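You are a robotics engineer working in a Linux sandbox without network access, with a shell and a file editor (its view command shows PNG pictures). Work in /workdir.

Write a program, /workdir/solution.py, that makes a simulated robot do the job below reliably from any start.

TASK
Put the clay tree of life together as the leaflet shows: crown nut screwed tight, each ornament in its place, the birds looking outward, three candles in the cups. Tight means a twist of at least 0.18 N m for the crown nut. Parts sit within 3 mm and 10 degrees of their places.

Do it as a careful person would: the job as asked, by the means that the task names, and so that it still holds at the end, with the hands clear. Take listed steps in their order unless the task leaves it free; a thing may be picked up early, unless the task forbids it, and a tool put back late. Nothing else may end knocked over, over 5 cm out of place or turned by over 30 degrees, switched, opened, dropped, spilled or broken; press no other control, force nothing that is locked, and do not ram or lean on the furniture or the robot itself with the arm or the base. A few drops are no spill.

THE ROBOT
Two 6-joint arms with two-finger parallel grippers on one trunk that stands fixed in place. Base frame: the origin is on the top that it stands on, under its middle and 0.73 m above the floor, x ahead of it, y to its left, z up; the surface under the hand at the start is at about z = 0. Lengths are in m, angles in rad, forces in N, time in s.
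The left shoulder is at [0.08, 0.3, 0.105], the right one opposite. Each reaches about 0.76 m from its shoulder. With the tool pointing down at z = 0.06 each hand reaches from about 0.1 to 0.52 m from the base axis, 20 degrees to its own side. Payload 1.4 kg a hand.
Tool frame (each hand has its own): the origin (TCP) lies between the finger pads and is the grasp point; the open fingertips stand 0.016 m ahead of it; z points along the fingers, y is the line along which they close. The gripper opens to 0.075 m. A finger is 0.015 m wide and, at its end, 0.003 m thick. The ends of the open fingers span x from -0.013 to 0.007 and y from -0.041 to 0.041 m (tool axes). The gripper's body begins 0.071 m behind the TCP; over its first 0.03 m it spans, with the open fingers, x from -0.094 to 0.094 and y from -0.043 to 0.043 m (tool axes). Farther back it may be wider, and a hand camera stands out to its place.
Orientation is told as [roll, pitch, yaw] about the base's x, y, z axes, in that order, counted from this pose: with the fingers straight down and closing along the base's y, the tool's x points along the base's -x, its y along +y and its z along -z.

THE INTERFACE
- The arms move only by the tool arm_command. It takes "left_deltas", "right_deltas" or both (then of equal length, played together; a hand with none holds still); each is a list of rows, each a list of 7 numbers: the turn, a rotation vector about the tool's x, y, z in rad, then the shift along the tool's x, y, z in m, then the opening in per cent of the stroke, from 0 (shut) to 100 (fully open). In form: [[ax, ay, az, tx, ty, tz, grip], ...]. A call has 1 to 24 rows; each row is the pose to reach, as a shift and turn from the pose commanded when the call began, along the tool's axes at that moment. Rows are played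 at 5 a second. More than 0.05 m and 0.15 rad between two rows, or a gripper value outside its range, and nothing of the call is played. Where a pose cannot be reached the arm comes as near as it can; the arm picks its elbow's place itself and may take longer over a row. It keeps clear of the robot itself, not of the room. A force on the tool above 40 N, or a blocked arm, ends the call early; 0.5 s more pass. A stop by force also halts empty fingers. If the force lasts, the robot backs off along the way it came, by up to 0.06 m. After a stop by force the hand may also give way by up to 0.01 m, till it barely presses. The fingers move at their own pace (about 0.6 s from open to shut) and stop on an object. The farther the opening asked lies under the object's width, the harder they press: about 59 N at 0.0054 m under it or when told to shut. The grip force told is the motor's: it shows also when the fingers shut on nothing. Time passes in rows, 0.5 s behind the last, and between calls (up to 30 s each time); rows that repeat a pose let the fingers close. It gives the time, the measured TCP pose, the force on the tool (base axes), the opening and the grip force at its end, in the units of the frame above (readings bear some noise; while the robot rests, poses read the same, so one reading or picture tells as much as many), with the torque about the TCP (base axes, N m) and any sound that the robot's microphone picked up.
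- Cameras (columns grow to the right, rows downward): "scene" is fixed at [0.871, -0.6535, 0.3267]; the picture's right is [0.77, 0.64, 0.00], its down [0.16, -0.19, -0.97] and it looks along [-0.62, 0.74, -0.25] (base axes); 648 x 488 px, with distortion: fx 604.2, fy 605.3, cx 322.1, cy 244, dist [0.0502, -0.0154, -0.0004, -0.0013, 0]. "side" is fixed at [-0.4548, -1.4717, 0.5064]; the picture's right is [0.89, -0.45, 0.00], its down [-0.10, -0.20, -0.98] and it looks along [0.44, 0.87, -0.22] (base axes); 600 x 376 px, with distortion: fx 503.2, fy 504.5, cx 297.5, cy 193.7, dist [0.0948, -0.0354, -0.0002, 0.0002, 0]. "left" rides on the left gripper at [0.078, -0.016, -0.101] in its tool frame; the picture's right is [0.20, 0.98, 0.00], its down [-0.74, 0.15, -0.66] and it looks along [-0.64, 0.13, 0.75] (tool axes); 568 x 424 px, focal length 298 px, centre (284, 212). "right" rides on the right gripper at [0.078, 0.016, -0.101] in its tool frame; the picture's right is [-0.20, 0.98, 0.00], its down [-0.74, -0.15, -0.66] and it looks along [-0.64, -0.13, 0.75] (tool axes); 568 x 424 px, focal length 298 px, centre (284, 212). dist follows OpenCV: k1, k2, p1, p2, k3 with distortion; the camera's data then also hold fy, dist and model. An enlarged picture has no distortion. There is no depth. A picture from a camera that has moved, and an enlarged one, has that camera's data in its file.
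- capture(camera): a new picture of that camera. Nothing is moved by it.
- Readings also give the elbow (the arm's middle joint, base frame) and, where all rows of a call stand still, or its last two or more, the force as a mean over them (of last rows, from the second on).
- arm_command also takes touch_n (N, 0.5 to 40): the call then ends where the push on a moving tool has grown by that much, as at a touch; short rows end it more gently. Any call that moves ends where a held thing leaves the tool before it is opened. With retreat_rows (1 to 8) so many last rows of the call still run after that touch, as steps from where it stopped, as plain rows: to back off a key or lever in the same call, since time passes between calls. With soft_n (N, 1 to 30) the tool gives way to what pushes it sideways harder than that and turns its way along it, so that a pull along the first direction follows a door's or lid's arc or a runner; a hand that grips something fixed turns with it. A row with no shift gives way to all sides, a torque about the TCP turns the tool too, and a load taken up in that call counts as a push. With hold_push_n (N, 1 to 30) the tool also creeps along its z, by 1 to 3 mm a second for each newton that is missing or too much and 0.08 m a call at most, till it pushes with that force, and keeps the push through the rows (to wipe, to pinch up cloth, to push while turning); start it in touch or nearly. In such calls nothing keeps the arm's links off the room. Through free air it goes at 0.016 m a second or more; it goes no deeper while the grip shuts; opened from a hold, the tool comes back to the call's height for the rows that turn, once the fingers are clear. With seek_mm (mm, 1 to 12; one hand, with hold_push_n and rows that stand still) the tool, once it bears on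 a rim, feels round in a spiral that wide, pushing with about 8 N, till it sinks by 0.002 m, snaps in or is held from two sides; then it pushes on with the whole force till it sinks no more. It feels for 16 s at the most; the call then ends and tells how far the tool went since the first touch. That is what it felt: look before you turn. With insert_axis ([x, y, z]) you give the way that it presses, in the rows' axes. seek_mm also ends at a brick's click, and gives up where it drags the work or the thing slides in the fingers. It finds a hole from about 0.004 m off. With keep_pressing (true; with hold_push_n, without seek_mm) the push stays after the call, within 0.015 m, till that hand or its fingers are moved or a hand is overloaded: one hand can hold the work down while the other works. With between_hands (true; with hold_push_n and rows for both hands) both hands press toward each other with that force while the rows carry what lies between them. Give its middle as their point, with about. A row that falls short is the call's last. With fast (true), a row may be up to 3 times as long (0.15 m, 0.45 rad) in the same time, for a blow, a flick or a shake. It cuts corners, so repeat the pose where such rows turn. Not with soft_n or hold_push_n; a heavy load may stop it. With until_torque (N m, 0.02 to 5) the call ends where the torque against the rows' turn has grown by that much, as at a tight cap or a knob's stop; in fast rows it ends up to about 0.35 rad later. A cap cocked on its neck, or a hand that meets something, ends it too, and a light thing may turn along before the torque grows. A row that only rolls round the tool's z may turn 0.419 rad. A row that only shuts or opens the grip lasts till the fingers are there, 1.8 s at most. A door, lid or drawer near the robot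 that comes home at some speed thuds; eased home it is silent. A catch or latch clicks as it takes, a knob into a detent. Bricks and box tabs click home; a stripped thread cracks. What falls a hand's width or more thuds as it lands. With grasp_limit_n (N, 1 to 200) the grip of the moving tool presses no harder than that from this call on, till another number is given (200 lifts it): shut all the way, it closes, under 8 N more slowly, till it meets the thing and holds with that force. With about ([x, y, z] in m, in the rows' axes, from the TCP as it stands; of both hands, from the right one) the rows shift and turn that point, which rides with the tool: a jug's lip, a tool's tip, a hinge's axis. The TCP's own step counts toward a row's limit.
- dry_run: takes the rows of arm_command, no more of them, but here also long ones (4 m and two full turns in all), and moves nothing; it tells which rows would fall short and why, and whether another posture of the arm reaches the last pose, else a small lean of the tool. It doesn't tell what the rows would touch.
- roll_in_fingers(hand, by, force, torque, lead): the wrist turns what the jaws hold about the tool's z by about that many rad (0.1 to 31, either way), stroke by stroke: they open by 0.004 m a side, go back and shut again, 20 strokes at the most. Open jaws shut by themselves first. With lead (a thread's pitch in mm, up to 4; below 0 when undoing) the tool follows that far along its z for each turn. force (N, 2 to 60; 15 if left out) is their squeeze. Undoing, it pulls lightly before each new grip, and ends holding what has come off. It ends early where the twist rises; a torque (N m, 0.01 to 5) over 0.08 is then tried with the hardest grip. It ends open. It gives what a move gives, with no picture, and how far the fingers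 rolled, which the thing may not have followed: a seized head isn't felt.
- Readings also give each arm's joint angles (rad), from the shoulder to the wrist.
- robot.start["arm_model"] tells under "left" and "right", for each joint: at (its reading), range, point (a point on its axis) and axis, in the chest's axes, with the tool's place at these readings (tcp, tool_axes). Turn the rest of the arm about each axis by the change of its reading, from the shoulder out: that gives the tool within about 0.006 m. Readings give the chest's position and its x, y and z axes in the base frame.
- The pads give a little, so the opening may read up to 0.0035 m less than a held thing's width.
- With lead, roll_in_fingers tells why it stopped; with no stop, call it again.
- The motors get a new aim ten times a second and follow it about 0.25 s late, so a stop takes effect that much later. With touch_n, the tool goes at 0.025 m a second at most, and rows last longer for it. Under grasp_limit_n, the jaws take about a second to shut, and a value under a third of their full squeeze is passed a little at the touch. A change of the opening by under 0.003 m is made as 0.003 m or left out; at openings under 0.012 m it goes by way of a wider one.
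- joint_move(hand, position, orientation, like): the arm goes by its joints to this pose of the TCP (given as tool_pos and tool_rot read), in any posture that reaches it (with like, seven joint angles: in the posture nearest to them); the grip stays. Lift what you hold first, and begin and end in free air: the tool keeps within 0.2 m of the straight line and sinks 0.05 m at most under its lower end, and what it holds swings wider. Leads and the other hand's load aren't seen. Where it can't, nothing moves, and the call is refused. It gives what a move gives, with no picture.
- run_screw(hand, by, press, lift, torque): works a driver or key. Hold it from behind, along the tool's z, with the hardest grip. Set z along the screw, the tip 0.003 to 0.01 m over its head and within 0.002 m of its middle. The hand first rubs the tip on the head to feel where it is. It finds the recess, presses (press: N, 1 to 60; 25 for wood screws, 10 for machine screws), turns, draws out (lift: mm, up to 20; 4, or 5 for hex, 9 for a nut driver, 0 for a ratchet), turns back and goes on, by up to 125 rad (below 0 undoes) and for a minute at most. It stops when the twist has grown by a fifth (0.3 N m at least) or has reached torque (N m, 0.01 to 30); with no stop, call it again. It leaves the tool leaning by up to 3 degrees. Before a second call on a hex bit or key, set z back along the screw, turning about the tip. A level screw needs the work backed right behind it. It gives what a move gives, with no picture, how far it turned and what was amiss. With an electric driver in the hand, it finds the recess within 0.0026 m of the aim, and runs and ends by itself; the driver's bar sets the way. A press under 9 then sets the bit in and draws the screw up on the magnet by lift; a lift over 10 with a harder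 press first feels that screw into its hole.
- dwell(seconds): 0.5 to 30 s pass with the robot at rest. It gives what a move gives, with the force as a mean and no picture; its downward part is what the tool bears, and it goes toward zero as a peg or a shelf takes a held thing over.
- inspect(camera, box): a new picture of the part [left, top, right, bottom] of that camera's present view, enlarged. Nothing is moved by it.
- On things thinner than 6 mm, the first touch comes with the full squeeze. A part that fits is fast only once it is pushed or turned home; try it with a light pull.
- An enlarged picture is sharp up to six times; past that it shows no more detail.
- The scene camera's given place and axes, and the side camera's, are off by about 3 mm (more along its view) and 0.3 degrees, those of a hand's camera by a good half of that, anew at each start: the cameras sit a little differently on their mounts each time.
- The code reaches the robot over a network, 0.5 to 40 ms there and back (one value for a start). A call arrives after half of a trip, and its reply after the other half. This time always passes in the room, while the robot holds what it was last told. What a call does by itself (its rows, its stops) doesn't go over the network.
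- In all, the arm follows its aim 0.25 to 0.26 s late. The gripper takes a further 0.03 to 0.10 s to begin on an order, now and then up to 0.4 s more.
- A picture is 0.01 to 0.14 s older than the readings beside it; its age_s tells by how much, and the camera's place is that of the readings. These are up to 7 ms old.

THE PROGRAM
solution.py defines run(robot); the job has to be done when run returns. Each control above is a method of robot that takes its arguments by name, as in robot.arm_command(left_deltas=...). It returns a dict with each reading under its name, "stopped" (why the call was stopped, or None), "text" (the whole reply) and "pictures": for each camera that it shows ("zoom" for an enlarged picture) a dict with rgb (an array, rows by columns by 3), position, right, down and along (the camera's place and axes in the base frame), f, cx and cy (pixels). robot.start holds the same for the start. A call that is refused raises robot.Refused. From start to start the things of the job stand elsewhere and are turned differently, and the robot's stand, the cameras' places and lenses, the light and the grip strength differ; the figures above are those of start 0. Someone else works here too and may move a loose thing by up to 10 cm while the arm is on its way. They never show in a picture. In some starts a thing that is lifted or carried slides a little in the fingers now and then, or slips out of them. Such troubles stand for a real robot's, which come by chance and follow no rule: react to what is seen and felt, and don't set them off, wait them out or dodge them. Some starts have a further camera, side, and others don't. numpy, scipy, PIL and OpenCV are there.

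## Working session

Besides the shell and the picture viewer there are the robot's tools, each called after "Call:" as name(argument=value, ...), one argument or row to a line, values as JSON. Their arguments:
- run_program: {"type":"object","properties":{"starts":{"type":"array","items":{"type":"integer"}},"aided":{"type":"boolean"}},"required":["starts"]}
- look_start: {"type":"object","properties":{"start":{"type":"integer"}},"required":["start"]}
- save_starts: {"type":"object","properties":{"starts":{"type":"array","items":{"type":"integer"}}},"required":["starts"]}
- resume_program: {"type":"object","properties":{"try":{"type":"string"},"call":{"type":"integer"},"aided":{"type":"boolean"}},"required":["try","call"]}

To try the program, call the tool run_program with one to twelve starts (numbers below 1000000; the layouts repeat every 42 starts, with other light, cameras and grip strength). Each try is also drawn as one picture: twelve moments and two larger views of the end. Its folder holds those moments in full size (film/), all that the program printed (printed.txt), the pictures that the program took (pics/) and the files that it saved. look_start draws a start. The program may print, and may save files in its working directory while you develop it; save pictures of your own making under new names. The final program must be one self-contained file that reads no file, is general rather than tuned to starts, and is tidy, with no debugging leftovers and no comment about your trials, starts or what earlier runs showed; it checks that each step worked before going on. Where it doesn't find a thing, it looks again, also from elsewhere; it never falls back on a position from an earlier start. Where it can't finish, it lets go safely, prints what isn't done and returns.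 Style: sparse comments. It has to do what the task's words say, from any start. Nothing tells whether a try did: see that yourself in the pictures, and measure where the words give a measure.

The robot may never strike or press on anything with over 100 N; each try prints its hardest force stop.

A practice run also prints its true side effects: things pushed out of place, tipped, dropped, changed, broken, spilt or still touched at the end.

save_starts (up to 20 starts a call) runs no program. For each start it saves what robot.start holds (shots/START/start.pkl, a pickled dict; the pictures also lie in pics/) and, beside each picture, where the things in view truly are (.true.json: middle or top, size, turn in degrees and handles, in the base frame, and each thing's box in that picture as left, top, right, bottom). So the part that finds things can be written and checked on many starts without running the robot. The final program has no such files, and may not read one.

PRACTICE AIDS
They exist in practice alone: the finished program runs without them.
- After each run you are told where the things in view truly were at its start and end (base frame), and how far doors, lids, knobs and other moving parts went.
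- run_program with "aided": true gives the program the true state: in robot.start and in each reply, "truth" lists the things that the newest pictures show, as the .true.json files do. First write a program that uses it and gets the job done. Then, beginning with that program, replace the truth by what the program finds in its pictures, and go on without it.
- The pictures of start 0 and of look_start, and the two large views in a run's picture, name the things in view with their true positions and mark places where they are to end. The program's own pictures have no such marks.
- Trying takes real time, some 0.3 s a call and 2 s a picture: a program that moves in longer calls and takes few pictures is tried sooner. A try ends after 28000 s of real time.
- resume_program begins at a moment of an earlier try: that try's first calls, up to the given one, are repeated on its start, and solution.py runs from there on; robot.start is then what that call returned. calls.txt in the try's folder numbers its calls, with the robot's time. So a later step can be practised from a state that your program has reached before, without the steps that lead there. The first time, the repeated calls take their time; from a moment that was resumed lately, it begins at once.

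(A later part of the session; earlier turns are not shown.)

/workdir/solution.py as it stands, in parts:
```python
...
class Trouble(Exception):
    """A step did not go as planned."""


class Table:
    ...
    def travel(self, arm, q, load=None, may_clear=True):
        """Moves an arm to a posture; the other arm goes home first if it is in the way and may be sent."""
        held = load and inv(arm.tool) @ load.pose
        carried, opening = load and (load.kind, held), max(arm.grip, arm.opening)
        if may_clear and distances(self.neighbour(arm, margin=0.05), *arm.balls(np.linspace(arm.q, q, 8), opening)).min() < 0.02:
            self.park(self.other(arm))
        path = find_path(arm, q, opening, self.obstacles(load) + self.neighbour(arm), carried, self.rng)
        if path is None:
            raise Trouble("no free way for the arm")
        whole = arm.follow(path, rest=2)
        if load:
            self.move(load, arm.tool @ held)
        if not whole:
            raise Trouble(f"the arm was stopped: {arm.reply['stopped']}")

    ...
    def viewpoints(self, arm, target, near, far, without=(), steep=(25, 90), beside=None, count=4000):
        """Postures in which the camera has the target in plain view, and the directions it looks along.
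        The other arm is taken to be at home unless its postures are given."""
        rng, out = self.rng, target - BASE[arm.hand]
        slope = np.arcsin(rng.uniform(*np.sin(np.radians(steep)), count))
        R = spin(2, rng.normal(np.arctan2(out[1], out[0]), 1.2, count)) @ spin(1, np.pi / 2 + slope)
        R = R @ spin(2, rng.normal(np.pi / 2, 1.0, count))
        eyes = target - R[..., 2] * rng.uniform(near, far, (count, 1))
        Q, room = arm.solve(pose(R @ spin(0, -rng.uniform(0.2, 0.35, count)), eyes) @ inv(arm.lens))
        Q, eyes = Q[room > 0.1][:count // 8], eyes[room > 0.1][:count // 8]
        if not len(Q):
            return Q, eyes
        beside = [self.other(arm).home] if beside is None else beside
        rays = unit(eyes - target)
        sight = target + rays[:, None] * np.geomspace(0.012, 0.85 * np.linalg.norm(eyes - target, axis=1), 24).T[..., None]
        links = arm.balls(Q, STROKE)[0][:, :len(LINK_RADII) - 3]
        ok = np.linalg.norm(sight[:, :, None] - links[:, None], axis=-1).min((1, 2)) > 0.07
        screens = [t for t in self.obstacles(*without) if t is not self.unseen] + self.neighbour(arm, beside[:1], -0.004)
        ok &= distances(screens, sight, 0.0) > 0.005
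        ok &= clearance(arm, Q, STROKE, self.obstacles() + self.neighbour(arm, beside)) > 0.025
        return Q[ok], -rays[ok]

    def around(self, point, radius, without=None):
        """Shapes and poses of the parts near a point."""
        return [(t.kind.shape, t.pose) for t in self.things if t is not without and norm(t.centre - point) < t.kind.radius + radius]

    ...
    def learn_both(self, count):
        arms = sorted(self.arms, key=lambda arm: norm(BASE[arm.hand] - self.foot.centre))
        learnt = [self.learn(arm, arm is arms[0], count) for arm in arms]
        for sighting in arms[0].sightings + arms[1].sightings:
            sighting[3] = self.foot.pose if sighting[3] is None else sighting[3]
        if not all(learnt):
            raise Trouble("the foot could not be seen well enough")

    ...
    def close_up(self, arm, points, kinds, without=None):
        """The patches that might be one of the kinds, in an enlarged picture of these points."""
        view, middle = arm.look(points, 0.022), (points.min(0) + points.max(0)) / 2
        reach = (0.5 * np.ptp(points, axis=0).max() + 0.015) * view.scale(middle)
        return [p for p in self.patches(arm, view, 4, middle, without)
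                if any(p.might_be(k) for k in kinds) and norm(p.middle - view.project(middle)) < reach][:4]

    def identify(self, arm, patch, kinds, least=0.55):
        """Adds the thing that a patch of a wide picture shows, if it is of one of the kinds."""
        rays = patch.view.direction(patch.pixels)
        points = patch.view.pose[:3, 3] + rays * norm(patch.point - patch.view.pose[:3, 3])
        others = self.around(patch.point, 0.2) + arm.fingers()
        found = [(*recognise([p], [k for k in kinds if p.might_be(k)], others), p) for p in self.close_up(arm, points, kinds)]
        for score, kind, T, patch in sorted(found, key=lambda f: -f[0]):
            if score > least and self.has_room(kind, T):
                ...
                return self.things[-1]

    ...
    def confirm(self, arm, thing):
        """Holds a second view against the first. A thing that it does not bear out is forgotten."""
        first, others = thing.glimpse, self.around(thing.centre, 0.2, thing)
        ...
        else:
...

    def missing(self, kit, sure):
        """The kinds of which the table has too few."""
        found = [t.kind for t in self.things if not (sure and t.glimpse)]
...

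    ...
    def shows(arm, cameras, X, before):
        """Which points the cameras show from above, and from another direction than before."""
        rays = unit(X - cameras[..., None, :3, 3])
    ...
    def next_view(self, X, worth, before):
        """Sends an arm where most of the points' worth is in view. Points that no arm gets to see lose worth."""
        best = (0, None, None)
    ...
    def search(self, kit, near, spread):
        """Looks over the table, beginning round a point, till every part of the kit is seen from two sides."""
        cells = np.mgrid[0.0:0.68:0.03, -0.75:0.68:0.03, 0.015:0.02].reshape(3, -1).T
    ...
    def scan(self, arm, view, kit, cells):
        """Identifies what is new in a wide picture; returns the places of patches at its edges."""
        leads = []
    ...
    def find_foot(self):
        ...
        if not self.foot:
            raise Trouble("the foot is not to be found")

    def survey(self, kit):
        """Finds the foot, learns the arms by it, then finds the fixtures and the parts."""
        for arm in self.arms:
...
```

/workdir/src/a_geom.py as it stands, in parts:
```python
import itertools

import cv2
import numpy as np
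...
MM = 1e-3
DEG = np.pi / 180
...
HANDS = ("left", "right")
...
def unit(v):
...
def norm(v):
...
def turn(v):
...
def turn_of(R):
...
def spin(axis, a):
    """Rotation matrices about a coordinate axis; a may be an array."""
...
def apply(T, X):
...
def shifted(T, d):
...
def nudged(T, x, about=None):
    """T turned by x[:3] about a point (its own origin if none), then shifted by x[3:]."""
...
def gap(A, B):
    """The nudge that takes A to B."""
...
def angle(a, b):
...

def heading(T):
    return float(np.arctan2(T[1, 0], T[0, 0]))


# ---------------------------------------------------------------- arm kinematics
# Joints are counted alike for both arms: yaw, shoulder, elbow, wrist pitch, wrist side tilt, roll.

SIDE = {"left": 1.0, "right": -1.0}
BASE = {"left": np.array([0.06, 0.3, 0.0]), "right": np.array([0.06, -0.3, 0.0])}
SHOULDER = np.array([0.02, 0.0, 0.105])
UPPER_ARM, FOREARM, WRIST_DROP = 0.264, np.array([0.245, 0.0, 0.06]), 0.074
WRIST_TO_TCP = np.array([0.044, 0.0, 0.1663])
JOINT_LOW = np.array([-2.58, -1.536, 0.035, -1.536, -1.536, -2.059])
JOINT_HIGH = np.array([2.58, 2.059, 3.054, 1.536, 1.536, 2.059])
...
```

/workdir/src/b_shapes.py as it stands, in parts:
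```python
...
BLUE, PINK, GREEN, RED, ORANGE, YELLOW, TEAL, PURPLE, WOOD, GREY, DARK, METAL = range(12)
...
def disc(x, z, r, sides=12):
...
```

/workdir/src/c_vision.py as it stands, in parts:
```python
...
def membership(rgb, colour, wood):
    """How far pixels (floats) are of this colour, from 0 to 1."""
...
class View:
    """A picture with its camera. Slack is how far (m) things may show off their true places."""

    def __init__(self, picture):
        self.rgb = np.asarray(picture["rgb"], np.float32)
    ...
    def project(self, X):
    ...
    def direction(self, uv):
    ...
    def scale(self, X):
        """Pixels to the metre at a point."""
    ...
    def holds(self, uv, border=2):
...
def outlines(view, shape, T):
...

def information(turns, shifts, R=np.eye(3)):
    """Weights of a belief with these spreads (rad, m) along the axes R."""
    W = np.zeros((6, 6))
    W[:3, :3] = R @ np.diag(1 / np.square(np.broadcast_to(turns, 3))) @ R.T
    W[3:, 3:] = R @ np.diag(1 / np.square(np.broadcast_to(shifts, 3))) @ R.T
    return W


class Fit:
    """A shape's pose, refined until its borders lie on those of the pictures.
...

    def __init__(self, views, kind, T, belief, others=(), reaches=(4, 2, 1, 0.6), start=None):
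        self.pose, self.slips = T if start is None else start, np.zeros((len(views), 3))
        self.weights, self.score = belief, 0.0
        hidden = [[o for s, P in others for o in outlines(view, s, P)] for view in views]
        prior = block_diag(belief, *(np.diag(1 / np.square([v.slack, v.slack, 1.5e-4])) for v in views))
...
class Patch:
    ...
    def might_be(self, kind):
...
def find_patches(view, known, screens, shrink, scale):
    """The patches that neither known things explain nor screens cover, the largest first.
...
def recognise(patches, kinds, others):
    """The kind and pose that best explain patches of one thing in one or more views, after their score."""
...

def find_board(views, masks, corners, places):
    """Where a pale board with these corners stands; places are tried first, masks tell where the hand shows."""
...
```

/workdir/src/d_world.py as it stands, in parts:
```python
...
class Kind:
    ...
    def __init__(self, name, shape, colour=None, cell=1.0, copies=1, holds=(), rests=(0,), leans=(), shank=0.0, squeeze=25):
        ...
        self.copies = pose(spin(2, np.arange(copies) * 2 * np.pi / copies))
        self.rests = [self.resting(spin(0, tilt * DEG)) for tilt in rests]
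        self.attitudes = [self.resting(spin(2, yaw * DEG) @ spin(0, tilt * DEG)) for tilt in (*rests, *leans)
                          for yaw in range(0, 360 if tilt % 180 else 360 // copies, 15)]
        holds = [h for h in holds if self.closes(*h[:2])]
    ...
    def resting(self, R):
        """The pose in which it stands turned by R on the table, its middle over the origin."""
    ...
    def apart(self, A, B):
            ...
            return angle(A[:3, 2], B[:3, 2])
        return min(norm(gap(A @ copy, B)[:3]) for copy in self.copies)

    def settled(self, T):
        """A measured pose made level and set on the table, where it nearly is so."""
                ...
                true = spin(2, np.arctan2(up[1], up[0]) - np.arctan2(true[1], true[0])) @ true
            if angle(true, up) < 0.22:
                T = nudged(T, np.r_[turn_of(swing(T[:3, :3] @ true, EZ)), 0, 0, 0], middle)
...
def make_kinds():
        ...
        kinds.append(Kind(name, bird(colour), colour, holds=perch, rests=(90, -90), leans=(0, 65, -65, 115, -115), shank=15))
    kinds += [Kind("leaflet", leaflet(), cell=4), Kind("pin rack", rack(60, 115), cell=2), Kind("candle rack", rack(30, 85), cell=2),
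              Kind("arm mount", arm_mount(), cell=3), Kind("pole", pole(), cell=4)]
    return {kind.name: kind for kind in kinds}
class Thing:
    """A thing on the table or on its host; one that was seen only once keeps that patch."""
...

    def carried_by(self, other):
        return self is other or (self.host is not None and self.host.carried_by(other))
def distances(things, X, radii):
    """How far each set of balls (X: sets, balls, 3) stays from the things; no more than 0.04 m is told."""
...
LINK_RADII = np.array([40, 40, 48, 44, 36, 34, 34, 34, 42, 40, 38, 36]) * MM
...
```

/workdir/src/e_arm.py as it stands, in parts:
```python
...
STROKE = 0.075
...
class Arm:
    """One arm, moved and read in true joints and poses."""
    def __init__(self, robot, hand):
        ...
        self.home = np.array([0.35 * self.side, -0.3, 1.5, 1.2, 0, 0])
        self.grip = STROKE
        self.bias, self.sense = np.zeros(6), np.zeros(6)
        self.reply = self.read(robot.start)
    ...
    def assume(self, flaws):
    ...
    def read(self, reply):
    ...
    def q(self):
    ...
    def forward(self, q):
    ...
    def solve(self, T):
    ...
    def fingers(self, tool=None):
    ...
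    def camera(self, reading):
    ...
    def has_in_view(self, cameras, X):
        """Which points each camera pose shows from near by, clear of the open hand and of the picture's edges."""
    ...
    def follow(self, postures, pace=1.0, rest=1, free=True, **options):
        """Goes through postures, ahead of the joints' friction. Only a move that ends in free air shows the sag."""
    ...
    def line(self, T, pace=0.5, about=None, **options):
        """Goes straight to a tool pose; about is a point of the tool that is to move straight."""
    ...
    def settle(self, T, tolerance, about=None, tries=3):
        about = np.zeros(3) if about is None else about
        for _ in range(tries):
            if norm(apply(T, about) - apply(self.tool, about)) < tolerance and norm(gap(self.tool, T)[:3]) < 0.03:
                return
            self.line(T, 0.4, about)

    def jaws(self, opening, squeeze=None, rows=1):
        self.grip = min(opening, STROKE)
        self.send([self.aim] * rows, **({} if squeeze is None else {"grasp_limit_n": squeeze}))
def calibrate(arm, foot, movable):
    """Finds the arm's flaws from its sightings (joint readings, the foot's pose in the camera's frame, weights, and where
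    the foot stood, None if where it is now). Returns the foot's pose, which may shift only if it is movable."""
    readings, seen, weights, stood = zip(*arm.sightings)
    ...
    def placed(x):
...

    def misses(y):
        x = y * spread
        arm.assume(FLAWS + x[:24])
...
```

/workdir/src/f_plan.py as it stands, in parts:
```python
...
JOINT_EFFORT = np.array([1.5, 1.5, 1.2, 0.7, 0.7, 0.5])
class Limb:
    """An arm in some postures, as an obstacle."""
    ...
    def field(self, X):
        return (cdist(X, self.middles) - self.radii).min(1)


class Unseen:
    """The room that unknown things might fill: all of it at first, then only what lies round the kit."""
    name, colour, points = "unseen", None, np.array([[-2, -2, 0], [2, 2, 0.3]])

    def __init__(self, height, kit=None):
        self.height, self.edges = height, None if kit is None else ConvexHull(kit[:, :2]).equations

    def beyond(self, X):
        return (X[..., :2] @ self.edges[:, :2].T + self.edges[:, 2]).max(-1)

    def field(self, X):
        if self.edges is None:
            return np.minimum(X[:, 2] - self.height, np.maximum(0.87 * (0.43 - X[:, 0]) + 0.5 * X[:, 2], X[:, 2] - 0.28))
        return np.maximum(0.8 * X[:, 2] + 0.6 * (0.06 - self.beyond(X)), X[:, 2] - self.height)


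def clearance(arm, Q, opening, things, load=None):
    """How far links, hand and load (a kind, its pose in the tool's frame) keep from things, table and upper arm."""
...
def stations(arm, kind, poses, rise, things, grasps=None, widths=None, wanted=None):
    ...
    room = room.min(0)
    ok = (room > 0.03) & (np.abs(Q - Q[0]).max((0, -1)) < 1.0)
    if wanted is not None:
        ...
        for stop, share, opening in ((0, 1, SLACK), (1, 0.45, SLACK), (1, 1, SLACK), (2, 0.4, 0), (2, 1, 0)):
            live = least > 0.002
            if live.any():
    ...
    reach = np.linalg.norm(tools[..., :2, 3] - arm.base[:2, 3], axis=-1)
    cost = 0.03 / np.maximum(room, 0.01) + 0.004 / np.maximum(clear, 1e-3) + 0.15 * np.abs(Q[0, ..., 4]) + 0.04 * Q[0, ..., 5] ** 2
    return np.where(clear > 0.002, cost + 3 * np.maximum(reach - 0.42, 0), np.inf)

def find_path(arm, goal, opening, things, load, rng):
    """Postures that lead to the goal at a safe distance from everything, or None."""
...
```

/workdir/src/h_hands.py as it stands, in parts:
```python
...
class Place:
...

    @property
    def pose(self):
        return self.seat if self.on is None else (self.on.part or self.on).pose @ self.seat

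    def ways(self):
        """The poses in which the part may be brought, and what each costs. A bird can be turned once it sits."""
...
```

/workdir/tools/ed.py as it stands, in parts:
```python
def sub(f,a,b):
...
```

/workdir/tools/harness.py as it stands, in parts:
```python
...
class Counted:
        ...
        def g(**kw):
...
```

```bash
cd /workdir && cat tools/ed.py && cp -r src tmp/src_backup_ctx && python - <<'EOF'
import sys; sys.path.insert(0,'tools')
from ed import sub
sub('a','''import itertools

import cv2''','''import copy
import itertools
from collections import Counter, namedtuple
from contextlib import contextmanager

import cv2''')
sub('a','''def heading(T):
    return float(np.arctan2(T[1, 0], T[0, 0]))
''','''def heading(T):
    return np.arctan2(T[..., 1, 0], T[..., 0, 0])


def swivelled(T, a, about=None):
    """T turned about an upright axis."""
    return nudged(T, np.r_[0, 0, a, 0, 0, 0], about)


def levelled(T, middle):
    """The upright pose on the table that has T's heading and its middle over the same spot."""
    return pose(spin(2, heading(T)), apply(T, middle) * [1, 1, 0])
''')
sub('c','''    """A picture with its camera. Slack is how far (m) things may show off their true places."""
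''','''    """A picture with its camera. Slack is how far (m) things may show off their true places."""
    hands = []
''')
sub('c','''def information(turns, shifts, R=np.eye(3)):
    """Weights of a belief with these spreads (rad, m) along the axes R."""
    W = np.zeros((6, 6))
    W[:3, :3] = R @ np.diag(1 / np.square(np.broadcast_to(turns, 3))) @ R.T
    W[3:, 3:] = R @ np.diag(1 / np.square(np.broadcast_to(shifts, 3))) @ R.T
    return W
''','''def information(turns, shifts, R=np.eye(3), lever=np.zeros(3)):
    """Weights of a belief with these spreads (rad, m) along the axes R; lever leads from its pivot to the thing's middle."""
    A = block_diag(R.T, R.T)
    A[3:, :3] = R.T @ np.cross(lever, np.eye(3)).T
    A /= np.r_[np.broadcast_to(turns, 3), np.broadcast_to(shifts, 3)][:, None]
    return A.T @ A
''')
sub('c','''others=(), reaches=(4, 2, 1, 0.6), start=None):
        self.pose, self.slips = T if start is None else start, np.zeros((len(views), 3))''','''others, reaches):
        self.pose, self.slips = T, np.zeros((len(views), 3))''')
sub('c','''hidden = [[o for s, P in others for o in outlines(view, s, P)] for view in views]''','''hidden = [view.hands + [o for s, P in others for o in outlines(view, s, P)] for view in views]''')
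sub('c','''def find_board(views''','''def find_disc(view):
    """Where on the table a picture shows the foot's blue ring round its pink middle, after how clearly it does."""
    spots = np.mgrid[0.04:0.64:0.008, -0.64:0.56:0.008, 0:1].reshape(3, -1).T
    shares = {colour: membership(view.rgb, np.array(colour), view.wood) for colour in (BLUE, PINK)}
    scores = 0.0
    for colour, r, z, weight in ((PINK, 30, 22, 0.3), (BLUE, 48, 18, 0.35), (BLUE, 66, 16, 0.35), (BLUE, 90, 16, -0.4)):
        uv = view.project(spots[:, None] + np.c_[disc(0, 0, r, 20), np.full(20, z)] * MM)
        at = np.clip(uv, 0, view.size - 1).astype(int)
        scores = scores + weight * (shares[colour][at[..., 1], at[..., 0]] * view.holds(uv)).mean(1)
    return scores.max(), spots[np.argmax(scores)]


def find_board(views''')

sub('d','''        self.rests = [self.resting(spin(0, tilt * DEG)) for tilt in rests]
''','''        self.rests = [self.resting(spin(0, tilt * DEG)) for tilt in rests]
        self.snap = 0.22 if leans else 0.4
''')
sub('d','''if angle(true, up) < 0.22:''','''if angle(true, up) < self.snap:''')
sub('d','''        return min(norm(gap(A @ copy, B)[:3]) for copy in self.copies)
''','''        return norm(gap(self.like(A, B), B)[:3])

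    def like(self, T, model):
        """Of the poses that look the same as T, the one that is turned most like the model."""
        M = T[:3, :3].T @ model[:3, :3]
        a, step = np.arctan2(M[1, 0] - M[0, 1], M[0, 0] + M[1, 1]), 2 * np.pi / len(self.copies)
        return T @ pose(spin(2, a if self.round else step * np.round(a / step)))
''')
sub('d','''    def carried_by(self, other):''','''    @property
    def balls(self):
        return apply(self.pose, self.kind.balls)

    def carried_by(self, other):''')

sub('e','''        self.grip = STROKE
        self.bias''','''        self.grip, self.load, self.held = STROKE, None, np.eye(4)
        self.bias''')
sub('e','''        for _ in range(tries):
            if norm(apply(T, about) - apply(self.tool, about)) < tolerance and norm(gap(self.tool, T)[:3]) < 0.03:
                return
            self.line(T, 0.4, about)
''','''        for _ in range(tries):
            if norm(apply(T, about) - apply(self.tool, about)) < tolerance and norm(gap(self.tool, T)[:3]) < 0.03:
                break
            if not self.line(T, 0.4, about):
                return False
        return True
''')
sub('e','''    the foot stood, None if where it is now). Returns the foot's pose, which may shift only if it is movable."""''',
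'''    the foot stood, None if where it is now). Returns the foot's pose, which may shift only if it is movable, and the
    worst of the sightings' misses, in standard deviations."""''')
sub('e','''    misses(y)
    return placed(y * spread)''','''    worst = np.linalg.norm(misses(y)[:-len(y)].reshape(-1, 6), axis=1).max()
    return placed(y * spread), worst''')

sub('f','''        return (cdist(X, self.middles) - self.radii).min(1)
''','''        return np.concatenate([(cdist(x, self.middles) - self.radii).min(1) for x in np.array_split(X, len(X) // 4000 + 1)])
''')
s=open('src/f_plan.py').read()
a=s.index('class Unseen'); b=s.index('def clearance')
s=s[:a]+'''class Unseen:
    """The room that unknown things might fill: all that is under the floor or beyond the fence round the kit."""
    name, colour, points = "unseen", None, np.array([[-2, -2, 0], [2, 2, 0.3]])

    def __init__(self):
        self.floor, self.fence = -1.0, np.array([[1.0, 0.0, -0.35]])

    def beyond(self, X):
        return (X[..., :2] @ self.fence[:, :2].T + self.fence[:, 2]).max(-1)

    def field(self, X):
        return np.minimum(np.maximum(0.8 * X[:, 2] + 0.6 * (0.06 - self.beyond(X)), X[:, 2] - 0.3), X[:, 2] - self.floor)


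'''+s[b:]
s=s.replace('''ok = (room > 0.03) &''','''ok = (room > 0.01) &''').replace('live = least > 0.002','live = least > 0.0005')
s=s.replace('''0.03 / np.maximum(room, 0.01) + 0.004 / np.maximum(clear, 1e-3)''','''0.04 / np.maximum(room, 0.01) + 0.005 / np.maximum(clear, 5e-4)''').replace('np.where(clear > 0.002, cost','np.where(clear > 0.0005, cost')
open('src/f_plan.py','w').write(s)
EOF
python - <<'EOF'
import numpy as np
# old guard vs the fence form
for z in (0,.1,.2,.28):
    print(z, 'old zero at x', round(0.43+0.5*z/0.87,3), 'fence .35:', round(0.35+0.06+0.8*z/0.6,3))
EOF
```

```text
def sub(f,a,b):
    f='/workdir/'+(f if '/' in f else [p for p in __import__('glob').glob('/workdir/src/%s_*.py'%f)][0][9:])
    s=open(f).read(); assert s.count(a)==1,(f,s.count(a),a); open(f,'w').write(s.replace(a,b))
0 old zero at x 0.43 fence .35: 0.41
0.1 old zero at x 0.487 fence .35: 0.543
0.2 old zero at x 0.545 fence .35: 0.677
0.28 old zero at x 0.591 fence .35: 0.783
```

```bash
cd /workdir && python - <<'EOF'
s=open('src/f_plan.py').read()
a=s.index('class Unseen'); b=s.index('def clearance')
s=s[:a]+'''class Unseen:
    """The room that unknown things might fill: under a floor, and beyond the fence round the kit or else far ahead."""
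    name, colour, points = "unseen", None, np.array([[-2, -2, 0], [2, 2, 0.3]])

    def __init__(self):
        self.floor, self.fence = -1.0, None

    def beyond(self, X):
        return (X[..., :2] @ self.fence[:, :2].T + self.fence[:, 2]).max(-1)

    def field(self, X):
        z = X[:, 2]
        far = 0.87 * (0.43 - X[:, 0]) + 0.5 * z if self.fence is None else 0.8 * z + 0.6 * (0.06 - self.beyond(X))
        return np.minimum(np.maximum(far, z - 0.29), z - self.floor)


'''+s[b:]
open('src/f_plan.py','w').write(s)
EOF
cat > src/g_eyes.py <<'EOF'


# ---------------------------------------------------------------- moving about and looking

WIDE, NARROW = (12, 8, 5, 3, 2, 1), (6, 4, 2, 1, 0.6)
LOOKOUTS = [(0.22, 0.08), (0.42, 0.1), (0.32, 0.34), (0.2, 0.5), (0.42, 0.4), (0.15, 0.2)]


class Trouble(Exception):
    """A step did not go as planned."""


class NoWay(Trouble):
    """No safe move was found, and nothing has moved."""


class Table:
    """The arms and the things on the table, as far as they are known. Shades only keep the arms away."""

    def __init__(self, robot):
        self.robot = robot
        self.rng = np.random.default_rng(1)
        self.kinds = make_kinds()
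        self.kit = []
        self.arms = [Arm(robot, hand) for hand in HANDS]
        self.foot = Thing(self.kinds["foot"], pose(spin(2, -np.pi / 2), [0.3, 0, 0]))
        self.things, self.fixtures, self.shades, self.unseen = [self.foot], [], [], Thing(Unseen())
        self.glances, self.lost_at = [], self.foot.centre

    def other(self, arm):
        return self.arms[arm is self.arms[0]]

    def fixed(self):
        mounts = [Thing(self.kinds["arm mount"], arm.base @ pose(None, BASE[arm.hand])) for arm in self.arms]
        return mounts + [Thing(self.kinds["pole"])] + self.fixtures

    def standing(self, *without):
        return self.fixed() + [t for t in self.things if not any(t.carried_by(w) for w in without)]

    def obstacles(self, *without):
        return self.standing(*without) + self.shades + [self.unseen]

    def neighbour(self, arm, postures=None, margin=0.015):
        other = self.other(arm)
        return [Thing(Limb(other, [other.q] if postures is None else postures, margin))]

    @contextmanager
    def wary(self, floor):
        """Keeps the arms above what may stand anywhere."""
        before, self.unseen.kind.floor = self.unseen.kind.floor, floor
        try:
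            yield
        finally:
            self.unseen.kind.floor = before

    def move(self, thing, T):
        change = T @ inv(thing.pose)
        for t in self.things:
            if t.carried_by(thing):
                t.pose = change @ t.pose
                t.pose[:3, :3] = turn(turn_of(t.pose[:3, :3]))

    def forget(self, thing):
        self.lost_at = thing.centre * [1, 1, 0]
        self.things = [t for t in self.things if t is self.foot or not t.carried_by(thing)]

    def follow_up(self, arm, whole):
        """After a move: the load has gone along, unless it has left the fingers."""
        if arm.load:
            thing = arm.load
            self.move(thing, arm.tool @ arm.held)
            if not whole:
                arm.jaws(0, rows=5)
            if arm.opening < 0.001:
                arm.load = None
                self.forget(thing)
                raise Trouble(f"the {thing.kind.name} left the fingers")
        if not whole:
            raise Trouble("the arm was stopped")

    def travel(self, arm, q, may_clear=True):
        """Moves an arm to a posture; the other arm goes home first if it is in the way and may be sent."""
        load, opening = arm.load and (arm.load.kind, arm.held), max(arm.grip, arm.opening)
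        if may_clear and distances(self.neighbour(arm, margin=0.05), *arm.balls(np.linspace(arm.q, q, 8), opening)).min() < 0.02:
            self.park(self.other(arm))
        path = find_path(arm, q, opening, self.obstacles(arm.load) + self.neighbour(arm), load, self.rng)
        if path is not None:
            self.follow_up(arm, arm.follow(path, rest=2))
        elif may_clear:
            self.park(self.other(arm))
            self.travel(arm, q, False)
        else:
            raise NoWay("no free way for the arm")

    def park(self, arm):
        if np.abs(arm.q - arm.home).max() > 0.1:
            self.travel(arm, arm.home, False)

    def visit(self, arm, q, may_clear=True):
        """Takes an empty hand to a posture and opens it there; tells whether there was a way."""
        try:
            arm.grip = max(arm.grip, arm.opening) if clearance(arm, arm.q[None], STROKE, self.standing())[0] < 0.01 else STROKE
            self.travel(arm, q, may_clear)
        except NoWay:
            return False
        if arm.grip < STROKE:
            arm.jaws(STROKE)
        return True

    def viewpoints(self, arm, target, near, far, without=(), steep=(25, 90), beside=None, count=4000):
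        """Postures in which the camera has the target in plain view, and the directions it looks along.
        The other arm is taken to be at home unless its postures are given."""
        rng, out = self.rng, target - BASE[arm.hand]
        slope = np.arcsin(rng.uniform(*np.sin(np.radians(steep)), count))
        R = spin(2, rng.normal(np.arctan2(out[1], out[0]), 1.2, count)) @ spin(1, np.pi / 2 + slope)
        R = R @ spin(2, rng.normal(np.pi / 2, 1.0, count))
        eyes = target - R[..., 2] * rng.uniform(near, far, (count, 1))
        Q, room = arm.solve(pose(R @ spin(0, -rng.uniform(0.2, 0.35, count)), eyes) @ inv(arm.lens))
        Q, eyes = Q[room > 0.1][:count // 8], eyes[room > 0.1][:count // 8]
        if not len(Q):
            return Q, eyes
        beside = [self.other(arm).home] if beside is None else beside
        rays = unit(eyes - target)
        sight = target + rays[:, None] * np.geomspace(0.012, 0.85 * np.linalg.norm(eyes - target, axis=1), 24).T[..., None]
        links = arm.balls(Q, STROKE)[0][:, :len(LINK_RADII) - 3]
        ok = np.linalg.norm(sight[:, :, None] - links[:, None], axis=-1).min((1, 2)) > 0.07
        ok &= distances(self.standing(*without) + self.neighbour(arm, beside[:1], -0.004), sight, 0.0) > 0.005
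        ok &= clearance(arm, Q, STROKE, self.obstacles() + self.neighbour(arm, beside)) > 0.025
        return Q[ok], -rays[ok]

    def look(self, arm, around=None, margin=0.0):
        view = arm.look(around, margin)
        view.hands = [o for a in self.arms for shape, T in a.fingers() for o in outlines(view, shape, T)]
        return view

    def around(self, point, radius, without=None):
        """Shapes and poses of the parts near a point."""
        return [(t.kind.shape, t.pose) for t in self.things if t is not without and norm(t.centre - point) < t.kind.radius + radius]

    def fit(self, views, thing, belief, reaches):
        if thing.kind.round:
            belief, axis = belief.copy(), thing.pose[:3, 2]
            belief[:3, :3] = inv(inv(belief[:3, :3]) + 0.05 * np.outer(axis, axis))
        return Fit(views, thing.kind, thing.pose, belief, self.around(thing.centre, thing.kind.radius + 0.08, thing), reaches)

    # ------------------------------------------------------------ the foot, and the arms' flaws

    def glance(self, arm, point):
        """A wide picture of a point from above, as far as the arm can get one."""
        Q, rays = self.viewpoints(arm, point, 0.28, 0.55, self.things, (45, 90))
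        if len(Q):
            self.visit(arm, Q[np.argmin(np.linalg.norm((Q - arm.q) * JOINT_EFFORT, axis=1) + 3 * rays[:, 2])])
        return self.look(arm)

    def spot_foot(self, arm, view):
        """Looks straight at the foot if the picture shows it, and takes its pose from there."""
        foot, before, fits = self.foot, self.foot.pose, []
        score, spot = find_disc(view)
        if score < 0.2 or spot[1] * arm.side < -0.15:
            return False
        if not arm.has_in_view(view.pose, shifted(before, spot - before[:3, 3])[None, :3, 3] + 0.08 * DIAGONALS).all():
            spot = find_disc(self.glance(arm, spot))[1]
        view = self.look(arm, foot.kind.points + spot, 0.02)
        for yaw in heading(before) + np.radians(np.arange(-75, 91, 15)):
            self.move(foot, pose(spin(2, yaw), spot))
            fits.append(self.fit([view], foot, information([0.05, 0.05, 0.3], [0.015, 0.015, 0.002]), WIDE))
        best = max(fits, key=lambda fit: fit.score)
        found = foot.kind.like(levelled(best.pose, foot.kind.centre / 4), before)
        moved = best.score > 0.5 and np.abs(apply(found, foot.kind.points) - apply(before, foot.kind.points)).max() > 0.004
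        self.move(foot, found if moved else before)
        return best.score > 0.5

    def find_foot(self):
        """Looks for the foot where it was, then along the table."""
        arms = sorted((arm for arm in self.arms if not arm.load), key=lambda arm: norm(BASE[arm.hand] - self.foot.centre))
        spots = [(arm, self.foot.centre * [1, 1, 0]) for arm in arms]
        spots += [(arm, np.array([x, y * arm.side, 0])) for x, y in LOOKOUTS for arm in arms]
        with self.wary(0.155):
            if not any(self.spot_foot(arm, self.glance(arm, spot)) for arm, spot in spots * 2):
                raise Trouble("the foot is not to be found")

    def learn(self, arm, movable, count):
        """Learns the arm's flaws by looking at the foot from many sides; tells whether the sightings agree."""
        foot, visited, wanted = self.foot, [], len(arm.sightings) + count
        self.park(self.other(arm))
        for _ in range(2 * count + 1):
            Q = np.vstack([self.viewpoints(arm, foot.centre, 0.2, far, [foot], (20, 90))[0] for far in (0.3, 0.45, 0.7)])
            if len(arm.sightings) == wanted or not len(Q):
                break
            distance = np.linalg.norm((arm.forward(Q) @ arm.lens)[:, :3, 3] - foot.centre, axis=1)
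            tips = arm.forward(Q)[:, :3, 3]
            merit = -4 * distance - 0.15 * np.linalg.norm((Q - arm.q) * JOINT_EFFORT, axis=1)
            merit -= 1.0 * ((tips[:, 2] < 0.18) & (np.linalg.norm((tips - foot.centre)[:, :2], axis=1) < 0.16))
            if visited:
                merit += cdist(Q * [2, 1, 1, 1.3, 1.3, 0.6], np.array(visited) * [2, 1, 1, 1.3, 1.3, 0.6]).min(1)
            visited.append(Q[np.argmax(merit)])
            if self.visit(arm, visited[-1]):
                view = self.look(arm, foot.points, 0.01 if len(arm.sightings) > 1 else 0.05)
                fit = self.fit([view], foot, information(0.12, 0.04), (35, 25, 16, 10, 6, 4, 2, 1))
                if fit.score < 0.25:
                    return False
                if fit.score > 0.45:
                    arm.sightings.append([arm.reading, inv(view.pose) @ fit.pose, fit.weights, None])
                    stand, worst = calibrate(arm, foot, movable)
                    if worst > 6:
                        return False
                    self.move(foot, stand)
        return len(arm.sightings) >= 4

    def learn_both(self, count):
        """Both arms learn from the foot; they start afresh if it has not stood still meanwhile."""
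        for _ in range(4):
            near, far = sorted(self.arms, key=lambda arm: norm(BASE[arm.hand] - self.foot.centre))
            before = [(arm.flaws, len(arm.sightings)) for arm in self.arms]
            if self.learn(near, True, count) and self.learn(far, False, count) and self.learn(near, False, 1):
                for sighting in near.sightings + far.sightings:
                    sighting[3] = self.foot.pose if sighting[3] is None else sighting[3]
                return
            for arm, (flaws, kept) in zip(self.arms, before):
                arm.assume(flaws)
                del arm.sightings[kept:]
            self.find_foot()
        raise Trouble("the foot could not be seen well enough")

    # ------------------------------------------------------------ searching

    def patches(self, arm, view, shrink, point, without=None):
        screens = arm.fingers() + [(t.kind.shape, t.pose) for t in self.fixtures if t.kind.name == "leaflet"]
        view.slack = 0.0015
        return find_patches(view, self.around(point, 2, without), screens, shrink, view.scale(point))

    def close_up(self, arm, points, kinds, without=None):
        """The patches that might be one of the kinds, in an enlarged picture of these points."""
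        view, middle = self.look(arm, points, 0.022), (points.min(0) + points.max(0)) / 2
        reach = (0.5 * np.ptp(points, axis=0).max() + 0.015) * view.scale(middle)
        return [p for p in self.patches(arm, view, 4, middle, without)
                if any(p.might_be(k) for k in kinds) and norm(p.middle - view.project(middle)) < reach][:4]

    def identify(self, arm, patch, kinds):
        """Adds the thing that a patch of a wide picture shows, if it is of one of the kinds."""
        rays = patch.view.direction(patch.pixels)
        points = patch.view.pose[:3, 3] + rays * norm(patch.point - patch.view.pose[:3, 3])
        others = self.around(patch.point, 0.2)
        found = [(*recognise([p], [k for k in kinds if p.might_be(k)], others), p) for p in self.close_up(arm, points, kinds)]
        for score, kind, T, patch in sorted(found, key=lambda f: -f[0]):
            if score > 0.55 and np.mean(distances(self.things, apply(T, kind.balls)[:, None], 0.0) < 0.001) < 0.1:
                self.things.append(Thing(kind, kind.settled(T), patch))
                return

    def confirm(self, arm, thing):
        """Holds a second view against the first. A thing that it does not bear out is forgotten."""
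        first, others = thing.glimpse, self.around(thing.centre, 0.2, thing)
        kinds = [k for k in self.missing(True) if first.might_be(k)]
        found = [recognise([first, second], [k for k in kinds if second.might_be(k)], others)
                 for second in self.close_up(arm, thing.points, [thing.kind], thing)]
        score, kind, T = max(found, key=lambda f: f[0], default=(0, None, None))
        if score > 0.6:
            thing.kind, thing.pose, thing.glimpse = kind, kind.settled(T), None
        else:
            self.things.remove(thing)

    def missing(self, sure=False):
        """The kinds of which the table has too few."""
        found = [t.kind for t in self.things if not (sure and t.glimpse)]
        return [kind for kind in dict.fromkeys(self.kit) if found.count(kind) < self.kit.count(kind)]

    @staticmethod
    def shows(arm, cameras, X, before):
        """Which points the cameras show from above, and from another direction than before."""
        rays = unit(X - cameras[..., None, :3, 3])
        return arm.has_in_view(cameras, X) & (rays[..., 2] < -0.55) & ((rays * before).sum(-1) < 0.93)

    def next_view(self, X, worth, before):
        """Sends an arm where most of the points' worth is in view. Points that no arm gets to see lose worth."""
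        best = (0, None, None)
        for arm in self.arms:
            chance = worth ** 2 * (np.linalg.norm(X - BASE[arm.hand], axis=1) < 0.66) + 1e-12
            for k in self.rng.choice(len(X), 3, p=chance / chance.sum()):
                Q = self.viewpoints(arm, X[k], 0.22, 0.5, self.things, (35, 90), count=2000)[0][:80]
                if not len(Q):
                    worth[k] *= 0.6
                    continue
                gain = self.shows(arm, arm.forward(Q) @ arm.lens, X, before) @ worth
                gain = gain / (2.5 + np.linalg.norm((Q - arm.q) * JOINT_EFFORT, axis=1))
                best = max(best, (gain.max(), arm, Q[np.argmax(gain)]), key=lambda b: b[0])
        return best[1] if best[1] and self.visit(*best[1:]) else None

    def search(self, near, spread):
        """Looks over the table, beginning round a point, till every part of the kit is seen from two sides."""
        cells = np.mgrid[0.0:0.68:0.03, -0.75:0.68:0.03, 0.015:0.02].reshape(3, -1).T
        cells = cells[distances([t for t in self.fixed() if t.kind.colour != WOOD], cells[:, None], 0.0) > 0.006]
        worth, leads = 1 / (1 + (np.linalg.norm(cells - near, axis=1) / spread) ** 3), np.zeros(len(cells))
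        for _ in range(45):
            if not self.missing(True):
                break
            unsure = [t for t in self.things if t.glimpse]
            X = np.vstack([cells] + [t.centre for t in unsure])
            before = np.vstack([0 * cells] + [t.glimpse.view.direction(t.glimpse.middle) for t in unsure])
            worth /= worth.max()
            wanted = (worth + leads) * (1 if self.missing() else 0.001)
            wanted, start = np.r_[wanted, np.full(len(unsure), 10.0)], wanted + 1e-15
            arm = self.next_view(X, wanted, before)
            fade = wanted[:len(cells)] / start
            if arm:
                view = self.look(arm)
                self.glances.append((arm, arm.reading, view))
                shown = self.shows(arm, view.pose, X, before)
                sight = X[:, None] + np.linspace(0.03, 0.5, 16)[:, None] * (view.pose[:3, 3] - X[:, None])
                fade *= np.where(shown, np.where(distances(self.things + self.fixtures, sight, 0.0) > 0.008, 0.03, 0.4), 1)[:len(cells)]
            worth, leads = worth * fade, leads * fade * 0.8
            if arm:
                for k, thing in enumerate(unsure, len(cells)):
                    if shown[k] and distances([t for t in self.things if t is not thing], sight[k:k + 1], 0.0)[0] > 0.008:
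                        self.confirm(arm, thing)
                for point in self.scan(arm, view, cells):
                    leads[np.argmin(np.linalg.norm(cells - point, axis=1))] = 6
        self.things = [t for t in self.things if not t.glimpse or t.kind in self.missing(True)]

    def scan(self, arm, view, cells):
        """Identifies what is new in a wide picture; returns the places of patches at its edges."""
        leads = []
        for patch in self.patches(arm, view, 1, view.pose[:3, 3] * [1, 1, 0]):
            kinds = [k for k in self.missing(True) if patch.might_be(k)]
            known = distances(self.things, patch.point[None, None], 0.0)[0] < 0.001
            if kinds and not known and np.linalg.norm(cells - patch.point, axis=1).min() < 0.04:
                if self.shows(arm, view.pose, patch.point[None], 0)[0]:
                    self.identify(arm, patch, kinds)
                else:
                    leads.append(patch.point)
        return leads

    def find_fixtures(self):
        """Finds the leaflet and the racks in the wide pictures taken so far."""
        for arm, reading, view in self.glances:
            view.pose = arm.camera(reading)
        views, masks, self.fixtures = [g[2] for g in self.glances], [g[0].screen for g in self.glances], []
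        for name, least in (("leaflet", 0.15), ("pin rack", 0.55), ("candle rack", 0.55)):
            kind = self.kinds[name]
            (x0, y0, _), (x1, y1, top) = kind.points.min(0), kind.points.max(0)
            near, far, low = (0.4, 0.15, 0.002) if name == "leaflet" else (0.1, x1, top)
            corners = np.array([(x0, y0, low), (x0, y1, low), (far, y1, top), (far, y0, top)])
            spots = np.mgrid[near:0.66:0.009, -0.7:0.6:0.009, 0:1].reshape(3, -1).T
            spots = spots[distances([self.foot] + self.fixtures, spots[:, None] + corners / 2 - [0, 0, 0.003], 0.0) > 0.005]
            score, T = find_board(views, masks, corners, pose(np.tile(np.eye(3), (len(spots), 1, 1)), spots))
            if score > least:
                self.fixtures.append(Thing(kind, T))

    def fence_in(self):
        self.unseen.kind.fence = ConvexHull(np.vstack([t.points for t in self.standing()])[:, :2]).equations

    def survey(self):
        """Finds the foot, learns the arms by it, then finds the fixtures and the parts."""
        with self.wary(0.155):
            for (x, y), arm in itertools.product(LOOKOUTS[2::-1], self.arms):
                view = self.glance(arm, np.array([x, y * arm.side, 0]))
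                self.glances.append((arm, arm.reading, view))
            self.move(self.foot, pose(self.foot.pose[:3, :3], max((find_disc(g[2]) for g in self.glances), key=lambda f: f[0])[1]))
        self.find_foot()
        with self.wary(0.085):
            self.learn_both(6)
            self.find_fixtures()
            self.search(self.foot.centre, 0.45)
        self.find_fixtures()
        self.fence_in()
EOF
python - <<'EOF'
import sys; sys.path.insert(0,'/workdir/tools')
from ed import sub
sub('g','''        if not arm.has_in_view(view.pose, shifted(before, spot - before[:3, 3])[None, :3, 3] + 0.08 * DIAGONALS).all():''','''        if not arm.has_in_view(view.pose, foot.kind.balls + spot).all():''')
sub('g','''[t for t in self.fixed() if t.kind.colour != WOOD]''','''[t for t in self.fixed() if "rack" not in t.kind.name]''')
EOF
```

```text
(no output)
```

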